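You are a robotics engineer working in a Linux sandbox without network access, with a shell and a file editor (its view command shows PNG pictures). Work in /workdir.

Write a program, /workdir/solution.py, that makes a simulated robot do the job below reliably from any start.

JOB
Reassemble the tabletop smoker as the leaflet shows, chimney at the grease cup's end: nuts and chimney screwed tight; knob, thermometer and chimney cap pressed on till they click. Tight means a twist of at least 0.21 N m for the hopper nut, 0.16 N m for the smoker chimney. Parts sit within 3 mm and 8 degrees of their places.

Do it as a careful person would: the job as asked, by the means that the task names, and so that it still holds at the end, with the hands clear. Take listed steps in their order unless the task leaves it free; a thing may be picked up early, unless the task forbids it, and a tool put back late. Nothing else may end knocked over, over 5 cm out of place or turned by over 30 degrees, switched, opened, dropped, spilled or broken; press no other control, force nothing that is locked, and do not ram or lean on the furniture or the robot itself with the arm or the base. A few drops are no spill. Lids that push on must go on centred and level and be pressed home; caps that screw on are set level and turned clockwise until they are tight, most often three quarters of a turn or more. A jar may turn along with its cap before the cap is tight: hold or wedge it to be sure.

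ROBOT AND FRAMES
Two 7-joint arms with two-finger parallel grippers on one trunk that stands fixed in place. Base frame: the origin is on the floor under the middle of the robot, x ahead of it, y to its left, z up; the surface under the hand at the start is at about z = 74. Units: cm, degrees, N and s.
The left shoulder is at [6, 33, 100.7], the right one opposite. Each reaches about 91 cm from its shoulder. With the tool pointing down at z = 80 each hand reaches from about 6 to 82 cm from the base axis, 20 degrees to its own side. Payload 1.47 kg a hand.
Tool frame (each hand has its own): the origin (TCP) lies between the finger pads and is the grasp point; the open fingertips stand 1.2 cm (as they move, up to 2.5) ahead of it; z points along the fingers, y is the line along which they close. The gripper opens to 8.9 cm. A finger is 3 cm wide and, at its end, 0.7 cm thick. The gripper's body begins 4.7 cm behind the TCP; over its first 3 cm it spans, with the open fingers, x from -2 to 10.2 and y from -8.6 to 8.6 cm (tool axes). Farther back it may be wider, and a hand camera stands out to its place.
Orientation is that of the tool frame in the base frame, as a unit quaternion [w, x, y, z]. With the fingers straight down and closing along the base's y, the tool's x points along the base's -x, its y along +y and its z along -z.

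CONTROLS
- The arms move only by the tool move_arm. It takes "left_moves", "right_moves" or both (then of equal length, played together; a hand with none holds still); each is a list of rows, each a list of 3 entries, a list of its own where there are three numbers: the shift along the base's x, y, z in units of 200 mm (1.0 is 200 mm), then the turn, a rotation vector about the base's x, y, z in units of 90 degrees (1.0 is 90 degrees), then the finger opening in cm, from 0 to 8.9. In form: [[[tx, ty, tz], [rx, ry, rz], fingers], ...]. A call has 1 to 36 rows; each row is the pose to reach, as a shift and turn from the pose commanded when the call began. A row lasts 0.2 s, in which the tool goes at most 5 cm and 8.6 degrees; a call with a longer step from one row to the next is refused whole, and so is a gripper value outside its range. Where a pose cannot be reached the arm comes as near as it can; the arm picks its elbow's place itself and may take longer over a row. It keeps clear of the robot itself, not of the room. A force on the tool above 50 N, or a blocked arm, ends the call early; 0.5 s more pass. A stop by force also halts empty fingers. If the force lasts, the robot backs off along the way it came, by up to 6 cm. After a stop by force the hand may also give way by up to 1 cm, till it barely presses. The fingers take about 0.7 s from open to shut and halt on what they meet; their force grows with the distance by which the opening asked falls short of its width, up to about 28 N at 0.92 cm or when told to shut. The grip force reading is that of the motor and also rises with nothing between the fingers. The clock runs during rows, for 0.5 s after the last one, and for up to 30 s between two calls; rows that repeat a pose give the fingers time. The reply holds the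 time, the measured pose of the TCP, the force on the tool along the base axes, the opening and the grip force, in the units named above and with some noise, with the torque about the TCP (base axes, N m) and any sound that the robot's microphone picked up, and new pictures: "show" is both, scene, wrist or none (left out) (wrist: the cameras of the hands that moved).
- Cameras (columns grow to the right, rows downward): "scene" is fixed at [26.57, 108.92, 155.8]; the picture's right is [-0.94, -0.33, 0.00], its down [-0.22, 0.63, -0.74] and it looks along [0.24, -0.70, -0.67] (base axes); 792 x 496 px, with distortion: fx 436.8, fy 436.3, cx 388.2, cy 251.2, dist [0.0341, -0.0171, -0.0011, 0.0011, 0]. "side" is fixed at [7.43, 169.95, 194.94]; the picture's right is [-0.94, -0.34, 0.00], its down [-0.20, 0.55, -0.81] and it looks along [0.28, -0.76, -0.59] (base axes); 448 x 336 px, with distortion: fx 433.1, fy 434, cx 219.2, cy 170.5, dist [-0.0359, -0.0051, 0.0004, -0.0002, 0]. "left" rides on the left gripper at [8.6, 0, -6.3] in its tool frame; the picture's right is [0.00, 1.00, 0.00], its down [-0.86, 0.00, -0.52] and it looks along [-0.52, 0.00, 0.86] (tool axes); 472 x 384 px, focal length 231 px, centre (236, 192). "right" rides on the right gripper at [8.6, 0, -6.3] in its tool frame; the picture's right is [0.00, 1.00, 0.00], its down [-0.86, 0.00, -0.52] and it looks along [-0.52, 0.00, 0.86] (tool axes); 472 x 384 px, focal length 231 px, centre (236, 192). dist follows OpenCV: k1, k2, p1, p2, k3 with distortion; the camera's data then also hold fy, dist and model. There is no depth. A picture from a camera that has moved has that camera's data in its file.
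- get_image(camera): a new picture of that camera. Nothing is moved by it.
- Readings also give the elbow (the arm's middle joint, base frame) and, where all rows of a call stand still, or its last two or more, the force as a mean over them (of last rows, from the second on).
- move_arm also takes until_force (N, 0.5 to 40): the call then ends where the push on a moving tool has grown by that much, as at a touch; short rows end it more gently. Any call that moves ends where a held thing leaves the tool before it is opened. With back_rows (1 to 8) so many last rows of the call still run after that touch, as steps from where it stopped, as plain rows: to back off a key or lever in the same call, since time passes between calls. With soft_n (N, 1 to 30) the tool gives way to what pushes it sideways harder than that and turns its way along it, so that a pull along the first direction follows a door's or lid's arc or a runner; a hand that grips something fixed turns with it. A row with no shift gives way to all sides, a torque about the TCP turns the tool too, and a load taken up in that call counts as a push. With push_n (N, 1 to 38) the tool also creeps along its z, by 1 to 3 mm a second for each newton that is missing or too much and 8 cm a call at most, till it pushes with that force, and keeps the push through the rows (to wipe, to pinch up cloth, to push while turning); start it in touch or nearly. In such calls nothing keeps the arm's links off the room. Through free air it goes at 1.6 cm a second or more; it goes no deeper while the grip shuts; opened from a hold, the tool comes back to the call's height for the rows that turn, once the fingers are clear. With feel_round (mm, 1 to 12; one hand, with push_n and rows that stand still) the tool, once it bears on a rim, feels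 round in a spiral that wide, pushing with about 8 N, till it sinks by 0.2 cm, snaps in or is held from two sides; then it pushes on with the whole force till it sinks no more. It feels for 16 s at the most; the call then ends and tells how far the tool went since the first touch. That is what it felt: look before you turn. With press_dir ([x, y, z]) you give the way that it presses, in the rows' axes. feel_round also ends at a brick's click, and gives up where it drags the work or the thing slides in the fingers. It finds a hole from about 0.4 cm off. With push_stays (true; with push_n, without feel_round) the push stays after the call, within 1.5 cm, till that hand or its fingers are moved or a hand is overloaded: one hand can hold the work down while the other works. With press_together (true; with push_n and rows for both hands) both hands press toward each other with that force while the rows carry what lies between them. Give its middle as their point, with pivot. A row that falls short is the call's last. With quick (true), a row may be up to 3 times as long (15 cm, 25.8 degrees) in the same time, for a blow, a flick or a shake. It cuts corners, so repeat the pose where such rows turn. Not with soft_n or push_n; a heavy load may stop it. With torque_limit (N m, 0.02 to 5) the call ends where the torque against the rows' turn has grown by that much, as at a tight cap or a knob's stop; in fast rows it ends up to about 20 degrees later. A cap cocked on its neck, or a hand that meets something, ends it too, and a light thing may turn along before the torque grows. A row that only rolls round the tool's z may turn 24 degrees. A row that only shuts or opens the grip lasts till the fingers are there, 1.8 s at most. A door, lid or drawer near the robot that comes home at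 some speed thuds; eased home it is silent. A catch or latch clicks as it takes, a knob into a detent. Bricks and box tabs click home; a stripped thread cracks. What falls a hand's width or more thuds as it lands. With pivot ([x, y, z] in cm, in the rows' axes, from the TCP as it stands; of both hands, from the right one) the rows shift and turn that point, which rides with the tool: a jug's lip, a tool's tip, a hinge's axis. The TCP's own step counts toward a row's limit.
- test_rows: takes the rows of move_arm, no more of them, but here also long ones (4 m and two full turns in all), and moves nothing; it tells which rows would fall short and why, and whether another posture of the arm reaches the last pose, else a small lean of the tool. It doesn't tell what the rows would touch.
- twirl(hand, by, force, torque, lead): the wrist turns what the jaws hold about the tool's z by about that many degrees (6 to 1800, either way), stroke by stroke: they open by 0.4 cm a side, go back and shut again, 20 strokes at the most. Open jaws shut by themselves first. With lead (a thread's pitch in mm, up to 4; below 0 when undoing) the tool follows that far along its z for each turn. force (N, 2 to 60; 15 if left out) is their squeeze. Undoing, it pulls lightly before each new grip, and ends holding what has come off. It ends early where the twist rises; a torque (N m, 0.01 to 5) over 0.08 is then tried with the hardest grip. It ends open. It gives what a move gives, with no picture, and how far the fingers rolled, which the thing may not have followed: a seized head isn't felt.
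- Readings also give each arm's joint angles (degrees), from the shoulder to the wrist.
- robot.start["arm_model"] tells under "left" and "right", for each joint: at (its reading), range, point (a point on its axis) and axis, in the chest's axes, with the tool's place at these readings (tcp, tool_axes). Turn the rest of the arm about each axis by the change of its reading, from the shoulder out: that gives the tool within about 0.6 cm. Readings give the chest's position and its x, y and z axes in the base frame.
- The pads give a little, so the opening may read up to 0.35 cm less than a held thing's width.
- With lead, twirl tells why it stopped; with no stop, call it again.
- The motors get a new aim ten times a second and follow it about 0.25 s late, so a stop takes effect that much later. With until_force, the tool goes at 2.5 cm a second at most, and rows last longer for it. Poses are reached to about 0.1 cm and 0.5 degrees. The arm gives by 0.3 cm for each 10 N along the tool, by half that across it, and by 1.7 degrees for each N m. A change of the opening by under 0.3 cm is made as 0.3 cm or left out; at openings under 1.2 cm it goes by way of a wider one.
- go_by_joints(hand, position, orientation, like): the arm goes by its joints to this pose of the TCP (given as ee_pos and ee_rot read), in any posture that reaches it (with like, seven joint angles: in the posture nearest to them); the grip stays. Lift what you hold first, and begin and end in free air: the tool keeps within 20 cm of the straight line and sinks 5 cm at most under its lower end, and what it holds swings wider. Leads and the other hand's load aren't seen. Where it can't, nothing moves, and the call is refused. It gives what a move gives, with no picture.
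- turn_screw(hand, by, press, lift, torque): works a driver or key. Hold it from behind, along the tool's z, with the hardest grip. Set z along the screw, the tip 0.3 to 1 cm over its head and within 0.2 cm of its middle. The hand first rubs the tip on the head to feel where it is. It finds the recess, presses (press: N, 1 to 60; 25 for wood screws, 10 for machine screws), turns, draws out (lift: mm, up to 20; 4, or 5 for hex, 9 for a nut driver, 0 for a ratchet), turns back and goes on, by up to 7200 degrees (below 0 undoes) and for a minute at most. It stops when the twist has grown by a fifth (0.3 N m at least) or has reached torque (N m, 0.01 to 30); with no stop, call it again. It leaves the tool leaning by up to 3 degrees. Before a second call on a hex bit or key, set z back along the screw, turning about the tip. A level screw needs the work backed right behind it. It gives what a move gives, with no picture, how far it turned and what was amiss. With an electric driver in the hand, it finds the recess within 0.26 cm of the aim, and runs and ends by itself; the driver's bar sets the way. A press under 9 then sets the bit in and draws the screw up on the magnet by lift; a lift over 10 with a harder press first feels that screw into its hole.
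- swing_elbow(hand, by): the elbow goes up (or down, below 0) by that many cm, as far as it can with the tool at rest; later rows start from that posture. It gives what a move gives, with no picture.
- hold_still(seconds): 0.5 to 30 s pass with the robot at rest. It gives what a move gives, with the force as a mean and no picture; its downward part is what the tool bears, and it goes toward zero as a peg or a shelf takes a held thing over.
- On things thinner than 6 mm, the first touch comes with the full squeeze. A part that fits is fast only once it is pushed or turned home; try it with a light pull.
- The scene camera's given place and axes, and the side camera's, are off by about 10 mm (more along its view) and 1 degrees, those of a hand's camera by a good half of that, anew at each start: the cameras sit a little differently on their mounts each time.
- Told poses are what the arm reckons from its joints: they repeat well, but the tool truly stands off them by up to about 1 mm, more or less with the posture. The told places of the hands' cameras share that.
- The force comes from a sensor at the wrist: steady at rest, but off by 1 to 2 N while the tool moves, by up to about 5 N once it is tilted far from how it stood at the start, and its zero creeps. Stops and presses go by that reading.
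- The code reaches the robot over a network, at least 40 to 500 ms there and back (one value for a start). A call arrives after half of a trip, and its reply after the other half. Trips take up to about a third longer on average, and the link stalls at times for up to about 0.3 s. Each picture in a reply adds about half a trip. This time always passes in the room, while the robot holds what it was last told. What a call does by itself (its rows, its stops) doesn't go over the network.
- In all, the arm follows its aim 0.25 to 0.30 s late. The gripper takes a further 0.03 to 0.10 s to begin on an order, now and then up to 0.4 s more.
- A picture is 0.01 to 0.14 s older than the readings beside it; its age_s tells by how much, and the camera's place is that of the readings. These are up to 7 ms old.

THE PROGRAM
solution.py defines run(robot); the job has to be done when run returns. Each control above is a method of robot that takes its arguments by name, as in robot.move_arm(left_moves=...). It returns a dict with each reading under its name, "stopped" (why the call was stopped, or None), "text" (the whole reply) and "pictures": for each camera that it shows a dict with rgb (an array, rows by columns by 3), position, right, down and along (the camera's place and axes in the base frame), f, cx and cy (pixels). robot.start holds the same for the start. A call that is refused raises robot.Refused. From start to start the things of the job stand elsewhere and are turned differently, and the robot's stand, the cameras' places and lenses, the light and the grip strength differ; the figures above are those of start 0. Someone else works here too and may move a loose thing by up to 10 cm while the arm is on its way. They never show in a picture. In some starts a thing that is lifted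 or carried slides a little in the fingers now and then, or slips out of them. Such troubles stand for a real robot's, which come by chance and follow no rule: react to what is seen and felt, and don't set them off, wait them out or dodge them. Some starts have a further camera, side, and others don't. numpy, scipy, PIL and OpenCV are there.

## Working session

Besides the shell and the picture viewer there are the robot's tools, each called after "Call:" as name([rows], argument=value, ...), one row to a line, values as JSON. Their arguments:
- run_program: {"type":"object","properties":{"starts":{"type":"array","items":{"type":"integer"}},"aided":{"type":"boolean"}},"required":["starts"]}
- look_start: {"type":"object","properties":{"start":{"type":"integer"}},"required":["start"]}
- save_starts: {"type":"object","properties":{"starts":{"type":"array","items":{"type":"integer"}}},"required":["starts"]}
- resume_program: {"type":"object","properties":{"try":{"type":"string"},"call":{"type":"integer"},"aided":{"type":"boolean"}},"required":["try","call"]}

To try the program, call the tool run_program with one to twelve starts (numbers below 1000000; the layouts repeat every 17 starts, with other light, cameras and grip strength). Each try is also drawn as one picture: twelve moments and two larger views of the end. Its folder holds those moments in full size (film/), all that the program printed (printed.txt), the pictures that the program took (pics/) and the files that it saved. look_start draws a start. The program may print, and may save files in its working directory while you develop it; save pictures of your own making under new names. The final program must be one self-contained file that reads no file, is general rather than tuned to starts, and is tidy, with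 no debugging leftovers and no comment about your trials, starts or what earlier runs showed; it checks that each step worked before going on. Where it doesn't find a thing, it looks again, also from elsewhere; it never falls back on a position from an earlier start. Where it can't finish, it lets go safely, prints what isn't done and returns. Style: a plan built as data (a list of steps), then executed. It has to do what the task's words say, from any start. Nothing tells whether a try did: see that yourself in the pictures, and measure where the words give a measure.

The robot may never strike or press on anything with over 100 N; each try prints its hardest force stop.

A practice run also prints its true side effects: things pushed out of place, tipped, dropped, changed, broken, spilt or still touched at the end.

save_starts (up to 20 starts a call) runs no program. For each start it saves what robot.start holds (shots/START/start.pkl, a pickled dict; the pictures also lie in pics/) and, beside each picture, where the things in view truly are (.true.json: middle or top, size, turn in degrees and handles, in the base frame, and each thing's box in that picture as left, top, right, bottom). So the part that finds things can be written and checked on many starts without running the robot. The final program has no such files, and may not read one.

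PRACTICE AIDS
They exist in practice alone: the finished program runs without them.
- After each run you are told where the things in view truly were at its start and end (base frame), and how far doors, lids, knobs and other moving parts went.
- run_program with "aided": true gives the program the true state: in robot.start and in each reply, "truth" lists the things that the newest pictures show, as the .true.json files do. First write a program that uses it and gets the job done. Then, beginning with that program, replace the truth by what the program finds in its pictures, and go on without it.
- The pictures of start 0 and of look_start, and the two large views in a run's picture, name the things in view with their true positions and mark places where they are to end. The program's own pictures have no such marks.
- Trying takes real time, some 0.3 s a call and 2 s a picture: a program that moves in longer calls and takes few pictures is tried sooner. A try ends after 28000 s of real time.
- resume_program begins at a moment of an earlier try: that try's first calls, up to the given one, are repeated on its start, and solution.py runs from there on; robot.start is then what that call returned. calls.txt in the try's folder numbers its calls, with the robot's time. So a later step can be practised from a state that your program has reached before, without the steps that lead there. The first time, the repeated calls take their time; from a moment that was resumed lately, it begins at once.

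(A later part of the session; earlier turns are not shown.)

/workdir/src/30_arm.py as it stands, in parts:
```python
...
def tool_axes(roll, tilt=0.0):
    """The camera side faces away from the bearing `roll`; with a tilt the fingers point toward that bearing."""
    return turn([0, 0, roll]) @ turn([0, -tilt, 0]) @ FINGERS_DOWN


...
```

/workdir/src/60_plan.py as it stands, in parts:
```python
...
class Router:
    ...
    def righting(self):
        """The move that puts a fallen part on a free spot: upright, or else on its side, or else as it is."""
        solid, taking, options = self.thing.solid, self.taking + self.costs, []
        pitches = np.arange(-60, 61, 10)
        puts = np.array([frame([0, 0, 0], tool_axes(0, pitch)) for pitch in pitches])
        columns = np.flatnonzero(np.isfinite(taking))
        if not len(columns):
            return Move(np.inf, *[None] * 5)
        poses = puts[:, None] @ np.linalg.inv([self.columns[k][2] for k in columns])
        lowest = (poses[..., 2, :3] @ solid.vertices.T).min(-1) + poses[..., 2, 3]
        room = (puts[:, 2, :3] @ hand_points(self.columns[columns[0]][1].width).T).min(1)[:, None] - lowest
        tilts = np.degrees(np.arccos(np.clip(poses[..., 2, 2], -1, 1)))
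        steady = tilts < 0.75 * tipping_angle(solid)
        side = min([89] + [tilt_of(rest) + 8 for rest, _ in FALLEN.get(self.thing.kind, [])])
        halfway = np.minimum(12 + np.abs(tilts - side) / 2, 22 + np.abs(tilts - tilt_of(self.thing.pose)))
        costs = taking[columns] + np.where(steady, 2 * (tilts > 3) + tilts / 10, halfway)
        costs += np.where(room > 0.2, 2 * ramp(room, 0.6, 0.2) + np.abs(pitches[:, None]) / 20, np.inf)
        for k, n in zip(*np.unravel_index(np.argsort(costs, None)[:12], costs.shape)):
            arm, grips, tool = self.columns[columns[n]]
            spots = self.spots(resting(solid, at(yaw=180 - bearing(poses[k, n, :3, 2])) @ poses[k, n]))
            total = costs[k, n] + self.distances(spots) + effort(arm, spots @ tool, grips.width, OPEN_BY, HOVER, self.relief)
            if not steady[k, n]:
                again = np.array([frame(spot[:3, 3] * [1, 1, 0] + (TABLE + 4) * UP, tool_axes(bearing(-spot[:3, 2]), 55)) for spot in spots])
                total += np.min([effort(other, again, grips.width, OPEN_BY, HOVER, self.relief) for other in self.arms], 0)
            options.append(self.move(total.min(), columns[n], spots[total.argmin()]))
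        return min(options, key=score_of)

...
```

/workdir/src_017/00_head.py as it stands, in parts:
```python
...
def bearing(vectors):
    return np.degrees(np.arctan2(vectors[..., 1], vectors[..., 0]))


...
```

```bash
cd /workdir; cat src/40_see.py; cat dev/lib.py dev/det2.py dev/plan.py
```

```text
# ---------------------------------------------------------------- pictures

def colour_classes(tones):
    """How much each pixel looks like each colour; tones are log RGB relative to the table's wood."""
    light = (tones[..., 0] + tones[..., 1] + tones[..., 2]) / 3
    warm = (tones[..., 0] - tones[..., 2]) / 0.36
    reddish = tones[..., 0] - tones[..., 1] - 0.11 * warm
    wood = ramp(np.abs(warm), 0.45, 0.2) * ramp(np.abs(reddish), 0.1, 0.05) * ramp(light, -0.85, -0.55)
    red, blue = ramp(reddish, 0.06, 0.16), ramp(warm, -1.6, -2.2)
    grey = ramp(warm, -0.2, -0.5) * (1 - blue) * (1 - red)
    dark = np.maximum(ramp(light, -0.25, -0.6) * (1 - red) * (1 - blue), grey * ramp(light, 0.1, -0.25))
    return np.stack([np.maximum(wood, blue), grey * ramp(light, -1.2, -0.7), dark, red,
                     ramp(warm, 0.4, 0.9) * (1 - red), blue, grey * ramp(light, -0.1, 0.15)], -1)


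def sample(image, pixels, kind=cv2.INTER_LINEAR):
    """The image's values at an array of pixel positions."""
    flat = np.clip(pixels.reshape(len(pixels), -1, 2), -9, 999).astype(np.float32)
    values = cv2.remap(image, flat, None, kind, borderMode=cv2.BORDER_REPLICATE)
    return values.reshape(pixels.shape[:-1] + image.shape[2:])


class View:
    """A wrist camera's picture, with the camera's place."""

    def __init__(self, arm):
        picture = arm.reply["pictures"][arm.side]
        axes = Rotation.from_matrix(np.array([picture[k] for k in ("right", "down", "along")]).T).as_matrix()
        self.arm, self.tool, self.gap, self.rgb = arm, arm.pose, arm.gap, picture["rgb"]
        self.told = frame(picture["position"], axes)
        self.focal, self.centre = picture["f"], np.array([picture["cx"], picture["cy"]]) - 0.5
        self.update()

    def update(self):
        """Apply the arm's present idea of the camera's mount."""
        self.pose = self.told @ self.arm.mount
        self.eye, self.back = self.pose[:3, 3], inverse(self.pose)
        self.clear = np.zeros(self.rgb.shape[:2], np.uint8)
        self.clear[3:-3, 3:-3] = 1
        for _, rings in hand(self.gap, 0.12):
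            corners = self.pixels(carry(self.tool, rings.reshape(-1, 3)))
            cv2.fillConvexPoly(self.clear, cv2.convexHull(np.clip(corners, -3000, 3000).astype(np.int32)), 0)

    def pixels(self, points):
        local = carry(self.back, points)
        return local[..., :2] / np.maximum(local[..., 2:], 0.5) * self.focal + self.centre

    def shows(self, points, blockers=()):
        """Which points are in the picture, behind neither the fingers nor one of the (solid, pose) blockers."""
        seen = sample(self.clear, self.pixels(points), cv2.INTER_NEAREST) > 0
        rays = unit(points - self.eye)
        for solid, pose in blockers if seen.any() else ():
            middle = carry(pose, solid.middle) - self.eye
            near = seen & (middle @ middle - (rays @ middle) ** 2 < solid.bound ** 2)
            if near.any():
                back = inverse(pose)
                seen[near] = ~solid.hides(carry(back, self.eye), carry(back, points[near]))
        return seen

    def tones(self):
        return cv2.LUT(self.rgb, np.log(np.arange(256.0) + 4).astype(np.float32)) - self.arm.wood

    def flat(self, image, corner, cell, size):
        """The image drawn onto a level grid with rows along x and columns along y."""
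        lens = np.array([[self.focal, 0, self.centre[0]], [0, self.focal, self.centre[1]], [0, 0, 1]])
        grid = np.array([[0, cell, corner[0]], [cell, 0, corner[1]], [0, 0, corner[2]], [0, 0, 1]])
        flags = cv2.INTER_LINEAR | cv2.WARP_INVERSE_MAP
        return cv2.warpPerspective(image, lens @ self.back[:3] @ grid, size[::-1], flags=flags)


def wood_tone(views):
    """Log RGB of the table's wood as one camera sees it."""
    tones = np.concatenate([np.log(cv2.blur(view.rgb, (3, 3))[view.clear > 0][::11] + 4.0) for view in views])
    hues, middle = tones[:, [0, 2]] - tones[:, 1:2], np.array([0.11, -0.25])
    for width in (0.12, 0.08, 0.05):
        wooden = (np.linalg.norm(hues - middle, axis=1) < width) & (tones[:, 1] > np.percentile(tones[:, 1], 35))
        middle = np.median(hues[wooden], 0)
    return (np.median(tones[wooden, 1]) + np.array([middle[0], 0, middle[1]])).astype(np.float32)


def mount_from_features(views):
    """The camera's offset on its mount that makes the rays to matched features meet."""
    finder, rays, marks, pairs = cv2.SIFT_create(contrastThreshold=0.015), [], [], []
    for view in views:
        grey = (255 * (cv2.cvtColor(view.rgb, cv2.COLOR_RGB2GRAY) / 255) ** 0.7).astype(np.uint8)
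        spots, found = finder.detectAndCompute(grey, cv2.erode(view.clear, np.ones((15, 15))))
        spots = (np.array([spot.pt for spot in spots]).reshape(-1, 2) - 0.25 - view.centre) / view.focal
        rays.append(np.c_[spots, np.ones(len(spots))])
        marks.append(np.sqrt(found / found.sum(1, keepdims=True)) if len(spots) > 2 else None)
    for i, j in itertools.combinations([k for k, found in enumerate(marks) if found is not None], 2):
        distance = np.sqrt(np.maximum(2 - 2 * marks[i] @ marks[j].T, 0))
        best, ranked = distance.argmin(1), np.sort(distance, 1)
        good = (ranked[:, 0] < 0.75 * ranked[:, 1]) & (distance.argmin(0)[best] == np.arange(len(best)))
        pairs += [(i, j, rays[i][k], rays[j][best[k]]) for k in np.flatnonzero(good)]
    first, second, rays_a, rays_b = map(np.array, zip(*pairs))
    told = np.array([view.told for view in views])

    def meeting(change):
        poses = told @ nudged(np.eye(4), change)
        a, b, base = poses[first, :3, :3], poses[second, :3, :3], poses[second, :3, 3] - poses[first, :3, 3]
        ray_a, ray_b = np.einsum("nij,nj->ni", a, rays_a), np.einsum("nij,nj->ni", b, rays_b)
        line_a = np.einsum("nji,nj->ni", a, np.cross(base, ray_b))
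        line_b = np.einsum("nji,nj->ni", b, np.cross(base, ray_a))
        miss = (rays_a * line_a).sum(1) / np.linalg.norm(np.c_[line_a[:, :2], line_b[:, :2]], axis=1)
        normal = np.cross(ray_a, ray_b)
        depth = (np.cross(base, ray_b) * normal).sum(1) / (normal * normal).sum(1)
        return miss * views[0].focal, poses[first, 2, 3] + depth * ray_a[:, 2], depth

    change = np.zeros(6)
    miss, height, depth = meeting(change)
    sound = (np.abs(miss) < 16) & (depth > 5) & (np.abs(height - TABLE - 12) < 18)
    for scale in (4, 2, 1, 0.5):
        change = least_squares(lambda c: np.r_[meeting(c)[0][sound], 0.7 * c], change, loss="cauchy", f_scale=scale).x
    return nudged(np.eye(4), change)


# ---------------------------------------------------------------- fitting a solid to edges

def outline_in(view, solid, pose, blockers):
    """The points of a solid's outline that a picture shows, and the outline's direction there."""
    if view.shows(carry(pose, solid.probes)).any():
        spacing = length(carry(pose, solid.middle) - view.eye) / 130 * max(1, solid.radius / 5) ** 0.7
        points, along = solid.outline_points(carry(inverse(pose), view.eye), spacing)
        if len(points):
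            seen = view.shows(carry(pose, points), blockers)
            return carry(pose, points[seen]), along[seen] @ pose[:3, :3].T
    return np.zeros((0, 3)), np.zeros((0, 3))


def pad_edges(view):
    """Points on the edges of the finger pads that stand out against the table, and the edges' direction."""
    corner = np.array([-1.5, view.gap / 2 + 0.025, fingertip(view.gap) - 0.05])
    along = np.repeat([[1, 0, 0], [0, 0, -1]], 12, 0)
    points = corner + along * np.tile(np.linspace(0.4, 2.6, 12), 2)[:, None]
    return carry(view.tool, np.r_[points, points * [1, -1, 1]]), np.r_[along, along] @ view.tool[:3, :3].T


def edge_profiles(view, points, along, origin, reach):
    """For points on an outline: the contrast across it in half pixels, and the pixels per shift and turn."""
    steps = np.arange(-reach - 1, reach + 1.01, 0.5)
    if not len(points):
        return np.zeros((0, len(steps) - 2)), np.zeros((0, 6))
    pixels = view.pixels(points)
    tangent = unit(view.pixels(points + 0.05 * along) - pixels)
    normal = tangent[:, ::-1] * [-1, 1]
    strips = pixels[:, None, None] + steps[:, None, None] * normal[:, None, None]
    strips = strips + np.array([[-1], [0], [1]]) * tangent[:, None, None]
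    profile = (sample(view.rgb, strips, cv2.INTER_CUBIC) / np.float32(255)).mean(2) ** 0.8
    profile += 1.5 * (profile - profile.mean(2, keepdims=True))
    rates = np.stack([((view.pixels(points + 0.01 * axis) - pixels) * normal).sum(1) / 0.01 for axis in np.eye(3)], 1)
    return (np.linalg.norm(profile[:, 2:] - profile[:, :-2], axis=2),
            np.c_[rates, np.radians(np.cross(points - origin, rates))])


def solid_profiles(views, solid, pose, reach, blockers):
    each = [edge_profiles(view, *outline_in(view, solid, pose, blockers), pose[:3, 3], reach) for view in views]
    return tuple(map(np.concatenate, zip(*each)))


def nearest_edges(contrast, rates):
    """For each profile: the pixels to the likeliest edge and its weight; the rates pass through."""
    before, middle, after = contrast[:, :-2], contrast[:, 1:-1], contrast[:, 2:]
    reach = (middle.shape[1] + 1) / 4
    steps = np.arange(middle.shape[1]) / 2 - reach + 0.5
    appeal = np.sqrt(middle) * (middle >= after) * (middle > before) * np.exp(-0.5 * (steps / (0.6 * reach)) ** 2)
    best = np.arange(len(rates)), appeal.argmax(1)
    before, middle, after = before[best], middle[best], after[best]
    misses = steps[best[1]] + 0.25 * (before - after) / np.minimum(before - 2 * middle + after, -1e-6)
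    weights = (appeal[best] > 0) * middle ** 2 / (middle ** 2 + 0.05 ** 2)
    return misses * (weights > 0), weights, rates


def lock_on(solid, pose, views, freedom, blockers, reach):
    """Of many trial steps, in units of the expected spread, the one that puts the outline on the most contrast."""
    contrast, rates = solid_profiles(views, solid, pose, reach, blockers)
    best = np.zeros(freedom.shape[1])
    if len(rates) < 10:
        return best
    contrast, rates = thinned(350, contrast / (contrast + 0.1), (2 * rates @ freedom).astype(np.float32))
    contrast[:, [0, -1]] = contrast.mean()
    starts = np.arange(len(rates)) * contrast.shape[1]
    dice = np.random.default_rng(0).standard_normal((1500, len(best))).astype(np.float32)

    def worth(trials):
        places = np.clip(trials.astype(np.float32) @ rates.T + (2 * reach + 1.5), 0, contrast.shape[1] - 1)
        return contrast.ravel()[places.astype(np.int32) + starts].mean(1) - 0.003 * (trials ** 2).sum(1)

    trials = dice
    for width in (0.3, 0.1):
        leaders = trials[np.argsort(worth(trials))[-8:]]
        trials = np.r_[leaders, (leaders + width * dice[:400].reshape(50, 8, -1)).reshape(400, -1)]
    return trials[worth(trials).argmax()].astype(float)


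def robust_step(rates, misses, weights, reach, so_far):
    """Least squares that discounts stray edges; the unknowns are in units of their expected spread."""
    step = np.zeros(rates.shape[1])
    for _ in range(5):
        trust = weights / (1 + ((misses - rates @ step) / (0.3 * reach)) ** 2) / reach ** 2
        step = np.linalg.solve(rates.T @ (rates * trust[:, None]) + np.eye(len(step)), rates.T @ (trust * misses) - so_far)
    return step


def spread(shift=(0, 0, 0), turns=(0, 0, 0), axes=np.eye(3), lever=(0, 0, 0)):
    """The expected shifts and turns of a pose, as columns; the lever leads from the turns' pivot to its origin."""
    sizes, modes = np.r_[shift, turns], np.kron(np.eye(2), axes)
    modes[:3, 3:] = np.radians(np.cross(axes.T, lever)).T
    return (modes * sizes)[:, sizes > 0]


def snap(solid, pose, views, freedom, blockers, so_far):
    """From a first step on, draw the solid's outline to the nearest edges; gives the share that has one, and the pose."""
    pose = nudged(pose, freedom @ so_far)
    for reach in (3, 2, 1.5):
        misses, weights, rates = nearest_edges(*solid_profiles(views, solid, pose, reach, blockers))
        step = robust_step(rates @ freedom, misses, weights, reach, so_far)
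        pose, so_far = nudged(pose, freedom @ step), so_far + step
    left = misses - rates @ freedom @ step
    return float((weights * np.exp(-0.5 * (left / 0.6) ** 2)).sum() / (len(left) + 8)), pose


def fit(solid, pose, views, freedom, blockers=(), search=14):
    """The pose that lays the solid's outline on the pictures' edges, and the share of the outline that has an edge."""
    firsts = [np.zeros(freedom.shape[1])] + ([lock_on(solid, pose, views, freedom, blockers, search)] if search else [])
    return max((snap(solid, pose, views, freedom, blockers, first) for first in firsts), key=score_of)[::-1]


# ---------------------------------------------------------------- searching the table

class Chart:
    """Several pictures merged into plans of the table at any height: colours and the direction of edges."""

    def __init__(self, views, low, high, cell):
        self.low, self.cell, self.layers, self.views = np.array(low, float), cell, {}, views
        self.size = tuple(int(n) for n in np.ceil((np.array(high) - low) / cell))
        self.free = np.ones(self.size, bool)

    def layer(self, height):
        if height not in self.layers:
            total, weight = np.zeros(self.size + (9,), np.float32), np.full(self.size, 0.05, np.float32)
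            for view in self.views:
                above = view.eye[2] - height
                centre = (view.eye[:2] - self.low) / self.cell
                low = np.clip(centre - 1.3 * above / self.cell, 0, self.size).astype(int)
                high = np.clip(centre + 1.3 * above / self.cell, 0, self.size).astype(int)
                if min(high - low) < 3:
                    continue
                grid = [*(self.low + low * self.cell), height], self.cell, tuple((high - low).tolist())
                tones = view.flat(cv2.GaussianBlur(view.tones(), (0, 0), 0.4 * self.cell * view.focal / above), *grid)
                x, y = (np.arange(low[k], high[k], dtype=np.float32) - np.float32(centre[k]) for k in (0, 1))
                steep = 1 / (1 + (x[:, None] ** 2 + y ** 2) * np.float32(self.cell / above) ** 2) ** 3
                steep *= cv2.erode(view.flat(view.clear, *grid), np.ones((3, 3)))
                dx, dy = (cv2.Sobel(tones, cv2.CV_32F, k, 1 - k, scale=0.25) for k in (0, 1))
                xx, yy, xy = (np.einsum("ijk,ijk->ij", a, b) for a, b in ((dx, dx), (dy, dy), (dx, dy)))
                edges = np.stack([xx - yy, 2 * xy], -1) / (xx + yy + 0.06)[..., None]
                part = slice(low[0], high[0]), slice(low[1], high[1])
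                total[part] += steep[..., None] * np.concatenate([colour_classes(tones), edges], -1)
                weight[part] += steep
            total /= weight[..., None]
            total[~self.free] = 0.6 * np.eye(9)[WOOD]
            self.layers[height] = (total * 127).astype(np.int8).transpose(2, 0, 1).copy()
        return self.layers[height]

    def tally(self, points, channels, factors):
        """For each cell the weighted sum of the layers at these points, taken from that cell."""
        total = np.zeros(self.size, np.float32)
        rows, columns = self.size
        for (x, y, z), channel, factor in zip(points, channels, factors):
            i, j = int(round(x / self.cell)), int(round(y / self.cell))
            if abs(i) < rows and abs(j) < columns:
                layer = self.layer(TABLE + round((z - TABLE) / (2.5 * self.cell)) * 2.5 * self.cell)[channel]
                total[max(-i, 0):rows - i, max(-j, 0):columns - j] += (
                    np.float32(factor / 127) * layer[max(i, 0):rows + i, max(j, 0):columns + j])
        return total

    def places(self):
        return self.low + self.cell * np.stack(np.indices(self.size), -1)

    def inside(self, polygon):
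        """Which cells lie in a polygon."""
        corners = np.round((np.asarray(polygon)[:, :2] - self.low) / self.cell)[:, ::-1].astype(np.int32)
        return cv2.fillPoly(np.zeros(self.size, np.uint8), [corners], 1) > 0

    def candidates(self, solid, rest, period, where):
        """The likeliest (score, pose) pairs, in the given cells, of a solid that rests in the given way."""
        (edges, along), (skin, colours), ground = plan_marks(solid, rest)
        extent = np.linalg.norm(edges[:, :2], axis=1).max()
        best, yaws = np.full(self.size, -9, np.float32), np.zeros(self.size)
        for yaw in np.arange(0, period, np.degrees(1.6 * self.cell / extent)) if period else [0]:
            pose = at(0, 0, TABLE, yaw)
            twice = np.radians(2 * yaw) + 2 * np.arctan2(along[:, 1], along[:, 0])
            score = self.tally(carry(pose, np.r_[edges, edges]), np.repeat([7, 8], len(edges)),
                               -np.r_[np.cos(twice), np.sin(twice)] / len(edges))
            score += 0.25
            score *= 0.1 + self.tally(carry(pose, skin), colours, np.full(len(skin), 1 / len(skin)))
            score *= 0.4 + self.tally(carry(pose, ground), [WOOD] * len(ground), np.full(len(ground), 1 / len(ground)))
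            yaws[score > best], best = yaw, np.maximum(best, score)
        apart = np.ones((5 + 2 * int(min(extent, 5) / 3 / self.cell),) * 2)
        peaks = np.argwhere(where & (best == cv2.dilate(best * where, apart)))
        peaks = peaks[np.argsort(-best[tuple(peaks.T)])[:10]]
        return [(float(best[i, j]), at(*(self.low + self.cell * np.array([i, j])), TABLE, yaws[i, j]) @ rest) for i, j in peaks]


def score_of(guess):
    return guess[0]


def thinned(count, *arrays):
    keep = np.unique((np.arange(count) * 0.618034 % 1 * len(arrays[0])).astype(int))
    return [array[keep] for array in arrays]


def footprint(solid, pose):
    return cv2.convexHull(carry(pose, solid.vertices)[:, :2].astype(np.float32))[:, 0]


def plan_marks(solid, rest):
    """What a solid at rest shows from above: points on its edges, on its skin and on the table around it."""
    eye = carry(inverse(rest), 400 * UP)
    edges, along = solid.outline_points(eye, solid.radius / 25)
    skin, colours = solid.surface_points(300)
    seen = ~solid.hides(eye, skin, 0.02)
    rim = footprint(solid, rest) @ np.eye(2, 3)
    ground = np.concatenate([np.linspace(a, b, 1 + int(length(b - a) / 0.4), False) for a, b in zip(rim, np.roll(rim, 1, 0))])
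    low, seen = edges[:, 2] < 14, seen & (skin[:, 2] < 14)
    return (thinned(70, carry(rest, edges[low]), along[low] @ rest[:3, :3].T), thinned(24, carry(rest, skin[seen]), colours[seen]),
            thinned(20, ground + unit(ground - ground.mean(0)) * (0.8 + solid.radius / 15))[0])


def colour_match(solid, pose, views, blockers=()):
    """How well the pictures show the solid's colours at this pose."""
    skin, colours = solid.surface_points(120)
    matches = [np.zeros(3)]
    for view in views:
        seen = view.shows(carry(pose, skin), blockers) & ~solid.hides(carry(inverse(pose), view.eye), skin, 0.02)
        if seen.any():
            tones = np.log(sample(view.rgb, view.pixels(carry(pose, skin[seen]))) + 4.0) - view.arm.wood
            classes = colour_classes(tones)
            classes[:, STEEL] = np.maximum(classes[:, STEEL], 0.5 * classes[:, [WOOD, DARK]].max(1))
            matches.append(classes[np.arange(len(tones)), colours[seen]])
    return float(np.concatenate(matches).mean())


def best_views(views, solid, pose, count, blockers=()):
    """The pictures that show most of a solid, from near by and from above."""
    points = carry(pose, solid.probes)
    worth = [view.shows(points, blockers).mean() * (view.eye[2] - pose[2, 3]) / length(view.eye - pose[:3, 3]) ** 2
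             for view in views]
    return [views[k] for k in np.argsort(worth)[::-1][:count] if worth[k] > 0.4 * max(worth)]


def camera_rates(view, pose, rates):
    """From the pixels per shift and turn of a solid: those per shift and turn of the camera, in its own axes."""
    turning = rates[:, 3:] + np.radians(np.cross(pose[:3, 3] - view.eye, rates[:, :3]))
    return -np.c_[rates[:, :3] @ view.pose[:3, :3], turning @ view.pose[:3, :3]]
import glob,time,pickle
for f in sorted(glob.glob('/workdir/src/[0-8]*.py')): exec(compile(open(f).read(),f,'exec'))
from tools.logs import read,decode
def survey(s):
    return sorted(glob.glob(f'/workdir/runs/01[2-9]_start{s}')+glob.glob(f'/workdir/runs/0[2-9]?_start{s}'))[:1] or glob.glob(f'/workdir/runs/009_start{s}') + glob.glob(f'/workdir/runs/01[01]_start{s}')
class LOG:
    notes=[]; loud=False
    def note(*a):
        LOG.notes.append(a)
        if LOG.loud: print(*a)
    def keep(*a): pass
np.set_printoptions(suppress=True,linewidth=200)
from tools.mont import mont as _mont
def mont(ims,cols,out="v/a.png",scale=1.0): _mont(ims,cols,out,scale)
import json
def truth(s):
    out={}
    for f in glob.glob(f'/workdir/shots/{s%17}/pics/*.true.json'):
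        for o in json.load(open(f))['things']: out[(o['name'],tuple(o['centre']))]=o
    return list(out.values())
KIND={'pellet auger':'auger','auger motor':'motor','draft fan':'fan','small pellet hopper':'hopper','hopper guard':'guard','hopper cover':'cover','fire pot':'pot','burn plate':'plate','heat baffle':'baffle','small drip pan':'pan','half grate':'grate','grease cup':'cup','smoker hood':'hood','control knob':'knob','hopper nut':'nut'}
class FakeRobot:
    def __init__(s,d): s.start=d
def load_survey(s,path=None):
    L=read(path or survey(s)[0]); rb=FakeRobot(L[0][2]); arms={h:Arm(rb,h) for h in('left','right')}; views=[]
    for n,k,d in L:
        if n=='keep': break
        for h in arms:
            if h in d['pictures']: arms[h].read(decode(d)); views.append(View(arms[h]))
    try: M=pickle.load(open('/workdir/dev/mounts.pkl','rb'))
    except: M={}
    for h,a in arms.items():
        vs=[v for v in views if v.arm is a]
        a.mount=mount_from_features(vs)
        for v in vs: v.update()
        a.wood=wood_tone(vs)
    return arms,views
def draw(v,things,z=1,box=None,gamma=.75,sp=None):
    lo,hi=(np.array([0,0]),np.array([472,384])) if box is None else box
    im=cv2.resize((255*(v.rgb[lo[1]:hi[1],lo[0]:hi[0],::-1]/255.)**gamma).astype(np.uint8),None,fx=z,fy=z,interpolation=cv2.INTER_CUBIC)
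    for k,(S,pose) in enumerate(things):
        P,D=S.outline_points(carry(inverse(pose),v.eye),sp or length(v.eye-pose[:3,3])/60/z)
        if not len(P): continue
        P=carry(pose,P); P=P[v.shows(P,[t for j,t in enumerate(things) if j!=k])]
        for p in (v.pixels(P)-lo+.5)*z-.5: cv2.circle(im,tuple(np.round(p).astype(int).tolist()),0,(0,255,0),-1)
    return im
def crop(v,S,pose,size=160,others=()):
    uv=v.pixels(carry(pose,S.vertices)); lo=np.maximum(uv.min(0)-8,0).astype(int); hi=np.minimum(uv.max(0)+8,[472,384]).astype(int)
    if (hi-lo).min()<8: return np.zeros((8,8,3),np.uint8)
    return draw(v,[(S,pose),*others],size/(hi-lo).max(),(lo,hi))
def scene(s):
    arms,views=load_survey(s); th,tb,lv,M=pickle.load(open(f'/workdir/dev/scene{s}.pkl','rb')); sc=Scene(); sc.things=[Thing(*t) for t in th]; sc.table=tb
    for h in arms: arms[h].mount=M[h]
    for v in views: v.update()
    return sc,arms,views
class _A: pass
class Keep: pass
def keeps(run,s,name=None,kind=None):
    out=[]
    for n,k,d in read(glob.glob(f'/workdir/runs/{run}_start{s}*')[0] if not glob.glob(f'/workdir/runs/{run}_start{s}') else f'/workdir/runs/{run}_start{s}'):
        if n!='keep' or (name and k not in name.split(',')): continue
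        if kind and (d['thing'] is None or d['things'][d['thing']][0]!=kind): continue
        K=Keep(); K.name=k; K.n=d['n']; K.s=s; K.hold=d['hold']; sc=K.scene=Scene(); sc.table=d['table']; sc.level=d['level']
        for kd,p,f in d['things']: t=Thing(kd,p); t.seated=f; sc.things.append(t)
        K.thing=None if d['thing'] is None else sc.things[d['thing']]; K.host=None if d['host'] is None else sc.things[d['host']]
        K.arms={}
        for h,(m,w) in d['arms'].items(): a=K.arms[h]=_A(); a.mount=m; a.wood=w; a.side=h
        K.views=[]
        for h,tool,gap,told,f,c,png in d['views']:
            v=View.__new__(View); v.arm=K.arms[h]; v.tool=tool; v.gap=gap; v.told=told; v.focal=f; v.centre=c; v.rgb=cv2.imdecode(png,1); v.update(); K.views.append(v)
        out.append(K)
    return out
def cropb(v,S,pose,size=400,others=(),plain=False,pad=10):
    uv=v.pixels(carry(pose,S.vertices)); lo=np.maximum(uv.min(0)-pad,0).astype(int); hi=np.minimum(uv.max(0)+pad,[472,384]).astype(int)
    if (hi-lo).min()<8: return np.zeros((8,8,3),np.uint8)
    z=size/(hi-lo).max(); im=draw(v,[],z,(lo,hi),gamma=.65)
    if not plain:
        for S2,p2 in [(S,pose),*others]:
            P,_=S2.outline_points(carry(inverse(p2),v.eye),length(v.eye-pose[:3,3])/231*7/z); P=carry(p2,P); P=P[v.shows(P)]
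            for p in (v.pixels(P)-lo+.5)*z-.5: cv2.rectangle(im,tuple(np.floor(p).astype(int).tolist()),tuple((np.floor(p)+1).astype(int).tolist()),(0,255,0),-1)
    return im

def plan_scene(s):
    import os
    rb=FakeRobot(pickle.load(open(f'/workdir/shots/{s%17}/start.pkl','rb'))); arms=[Arm(rb,h) for h in('left','right')]
    th,tb,lv,M=pickle.load(open(f'/workdir/dev/scene{s}.pkl','rb')); sc=Scene(); sc.things=[Thing(*t) for t in th]; sc.table=tb
    return sc,arms
from dev.lib import *
import sys
def do(run,s):
    t=time.time(); K=keeps(run,s,'survey')[0]; views=K.views[:16] if '-a' not in sys.argv else K.views; sc=Scene(); LOG.notes=[]; ok=sc.survey(views); t1=time.time()
    scores=[x for n in LOG.notes if n[0]=='FOUND' for x in n[1]]
    sc.adjust(views,list(K.arms.values()))
    errs=[]
    for o in truth(s):
        k=KIND[o['name']]; ts=sc.all(k)
        if not ts: errs.append((k,np.array([99.,99]),0)); continue
        th=min(ts,key=lambda t:length(t.middle[:2]-o['centre'][:2])); e=th.middle[:2]-o['centre'][:2]; per=RESTS[k][0][1]
        ey=wrap(yaw_of(th.pose)-o['yaw'],180) if per else 0
        errs.append((k,e,ey))
    sm=sc.all('smoker')[0].pose
    print(s,len(K.views),'%.0f+%.0fs'%(t1-t,time.time()-t1),ok,'lvl %.2f'%sc.level,'BAD',[(k,e.round(1).tolist(),round(y)) for k,e,y in errs if length(e)>.25 or abs(y)>2],
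      'weak',[x for x in scores if x[1]<.42],flush=True)
    pickle.dump(([(t.kind,t.pose) for t in sc.things],sc.table,sc.level,{h:a.mount for h,a in K.arms.items()}),open(f'/workdir/dev/scene{s}.pkl','wb'))
if __name__=='__main__':
    for s in [int(a) for a in sys.argv[2:] if a[0]!='-']: do(sys.argv[1],s)
from dev.lib import *
import sys
def do(s):
    sc,arms=plan_scene(s); out=[]; t=time.time()
    job=Job.__new__(Job); job.scene=sc; job.arms=arms; parts=job.assign()
    for th in job.clear_way(parts):
        m=Router(sc,arms,th).aside(); out.append('FWD %s %s%.0f(%.0f)->%s'%(th.kind,m.arm.side[0],length(lean_of(th.plain_pose@m.grip)),m.cost,m.goal[:2,3])); th.pose=m.goal
    for step,th in zip(PLAN,parts):
        kind=step.kind; host=sc.all(step.host)[0]
        goals=[host.pose@step.seat@at(yaw=a) for a in range(0,360,20 if kind in ROUND else RESTS[kind][0][1])]; txt=kind+':'; worst=0
        for hop in range(4):
            try:
                if th.lost: raise Trouble
                m=Router(sc,arms,th).route(goals,step.rise); worst=max(worst,m.cost)
                if np.isinf(m.cost): raise Trouble
                t0=length(lean_of(th.plain_pose@m.grip))
                th.holder,th.pinch,th.grip=m.arm,m.pinch,m.grip
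                m=Router(sc,arms,th).route(goals,step.rise); th.holder=None
            except Trouble: txt+='FAIL'; th.pose=goals[0]; th.holder=None; break
            t1=length(lean_of(m.goal@m.grip)); txt+='%s%s(%.0f)'%(m.arm.side[0],'%.0f'%t0+('/%.0f'%t1 if abs(t1-t0)>3 else '') if t0>1 else '',worst); th.pose=m.goal
            if any(m.goal is g for g in goals): break
        try:
            if step.click: a,tl=Router(sc,arms,th).poke(); txt+='P%s%.0f'%(a.side[0],length(lean_of(tl))) if length(lean_of(tl))>11 else ''
            if step.thread: a,tl,sp=Router(sc,arms,th).stroke(); txt+='S%s%.0f~%d'%(a.side[0],length(lean_of(tl)),sp) if sp<150 else ''
        except Trouble: txt+='NOFASTEN'
        if len(txt)>len(kind)+7 or worst>5 or 'FAIL' in txt: out.append(txt)
    print(s,'%.0fs'%(time.time()-t),' '.join(out),flush=True)
for s in sys.argv[1:]: do(int(s))
```

```bash
cd /workdir; export OMP_NUM_THREADS=1 OPENBLAS_NUM_THREADS=1
python - <<'E'
from tools.ed import *
sub('60_plan.py','tool_axes(bearing(-spot[:3, 2]), 55))','tool_axes(bearing(spot[:3, 2]), -50))')
E
(timeout 550 python -m dev.fall 34 > v/f1.txt 2>&1 &) ; timeout 550 python -m dev.fall 40 > v/f2.txt 2>&1; sleep 5; cat v/f1.txt v/f2.txt
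```

```text
34 knob 90 at [13. 23.]: l30/20(12)>40>0 l20/20(5) 1s
34 knob 180 at [17. 24.]: l0/0(32)>180>180 l0/0(29)>180>180 l0/0(29)>180>180 l0/0(29)>180>180 l0/0(29)>180>180 FAIL-loop 4s
34 fan 90 at [18. 24.]: l0/0(20)>90>90 l30/60(11)>0>0 l25/25(5) 1s
34 motor 97 at [ 16. -14.]: l21/40(21)>36>0 r0/0(1) 1s
34 motor 104 at [16. 25.]: l4/10(24)>90>90 l50/40(8)>0>0 l0/0(1) 1s
34 motor 180 at [13. 11.]: l0/0(32)>180>180 l60/30(24)>90>90 l50/40(8)>0>0 l0/0(1) 2s
34 hopper 41 at [15. 19.]: l5/46(4) 0s
34 hopper 90 at [14. 20.]: FAIL-take 0s
34 nut 90 at [-12.  21.]: l20/40(13)>30>0 l20/20(4) 1s
34 nut 180 at [-20.  22.]: l0/60(42)>120>180 l0/60(40)>120>180 l0/60(40)>120>180 l0/60(40)>120>180 l0/60(40)>120>180 FAIL-loop 4s
34 nut 90 at [15.  5.]: l11/50(22)>30>0 l8/8(4) 1s
34 nut 180 at [-11.  18.]: l0/60(44)>120>180 l0/60(40)>120>180 l0/60(40)>120>180 l0/60(40)>120>180 l0/60(40)>120>180 FAIL-loop 4s
34 guard 155 at [  1. -37.]: r65/50(27)>90>90 r60/30(9)>0>0 r0/0(1) 1s
34 cup 90 at [  5. -37.]: r20/20(23)>90>90 r60/30(7)>0>0 l30/30(4) 1s
34 cup 180 at [-17.  25.]: l50/40(27)>90>90 l50/40(7)>0>0 l8/8(2) 1s
34 pot 90 at [-15.  -1.]: l50/40(9)>0>0 l8/8(2) 1s
34 pot 180 at [ -7. -41.]: r60/30(22)>90>90 r60/30(7)>0>0 r14/14(4) 2s
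34 plate 118 at [-21.  -2.]: l20/60(15)>50>0 l0/0(4) 1s
34 baffle 90 at [-11. -36.]: r10/50(11)>30>0 l14/14(4) 1s
34 baffle 90 at [-13. -37.]: r38/50(14)>2>0 l14/14(4) 1s
34 thermometer 57 at [-22. -11.]: l43/14(4) 0s
34 thermometer 180 at [ -0. -42.]: r0/0(28)>180>180 r0/0(28)>180>180 r0/0(28)>180>180 r0/0(28)>180>180 r0/0(28)>180>180 FAIL-loop 4s
34 chimney 180 at [14. 16.]: l60/30(23)>90>90 l60/30(8)>0>0 l0/0(0) 1s
34 cap 126 at [10. 25.]: l26/50(16)>50>0 l0/0(0) 1s
34 cap 180 at [ -3. -41.]: r60/30(22)>90>126 r66/10(12)>50>0 l14/14(4) 2s
40 knob 90 at [-20.   8.]: l10/10(28)>90>90 l40/10(11)>40>0 l0/0(3) 2s
40 knob 180 at [-13. -21.]: r0/0(33)>180>180 r0/0(28)>180>180 r0/0(28)>180>180 r0/0(28)>180>180 r0/0(28)>180>180 FAIL-loop 4s
40 fan 90 at [15.  0.]: FAIL-take 0s
40 motor 97 at [18. 17.]: l7/60(13)>30>0 l8/8(3) 1s
40 motor 104 at [16. 26.]: l24/60(13)>20>0 l8/8(3) 1s
40 motor 180 at [-12.  15.]: l50/40(24)>90>90 l50/10(9)>30>0 r0/0(3) 1s
40 hopper 41 at [16. 25.]: l41/0(3) 0s
40 hopper 90 at [17. 11.]: FAIL-take 0s
40 nut 90 at [12.  1.]: FAIL-take 1s
40 nut 180 at [ -9. -39.]: r0/60(40)>120>180 r0/60(40)>120>180 r0/60(40)>120>180 r0/60(40)>120>180 r0/60(40)>120>180 FAIL-loop 4s
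40 nut 90 at [13. 13.]: l10/60(18)>20>0 r14/14(5) 1s
40 nut 180 at [-17.  12.]: l0/10(41)>170>180 l0/10(43)>170>180 l0/10(43)>170>180 l0/10(43)>170>180 l0/10(43)>170>180 FAIL-loop 4s
40 guard 155 at [-14. -39.]: r25/40(25)>90>90 r60/0(9)>30>0 r0/0(1) 1s
40 cup 90 at [-16. -19.]: l60/30(9)>0>0 l8/8(2) 1s
40 cup 180 at [-18. -15.]: r60/30(23)>90>90 r50/40(7)>0>0 l30/30(7) 4s
40 pot 90 at [14. 11.]: l60/60(33)>90>90 l30/60(10)>0>0 l8/8(2) 2s
40 pot 180 at [-15.   1.]: l60/30(25)>90>90 r60/30(8)>0>0 r8/8(3) 2s
40 plate 118 at [-14.   8.]: l48/20(20)>54>0 l0/0(4) 2s
40 baffle 90 at [-17.  28.]: l60/30(9)>0>0 l0/0(0) 1s
40 baffle 90 at [-21.  10.]: l40/50(11)>0>0 l0/0(0) 1s
40 thermometer 57 at [ 4. 30.]: l22/35(4) 0s
40 thermometer 180 at [-15.   4.]: l0/0(33)>180>180 l0/0(28)>180>180 l0/0(28)>180>180 l0/0(28)>180>180 l0/0(28)>180>180 FAIL-loop 4s
40 chimney 180 at [ 9. 23.]: l30/60(25)>90>90 l30/50(11)>10>0 l0/0(0) 2s
40 cap 126 at [-18. -20.]: r50/30(14)>50>0 r30/30(4) 1s
40 cap 180 at [-21. -12.]: r50/40(24)>90>126 r66/10(12)>50>0 r30/30(4) 2s
```

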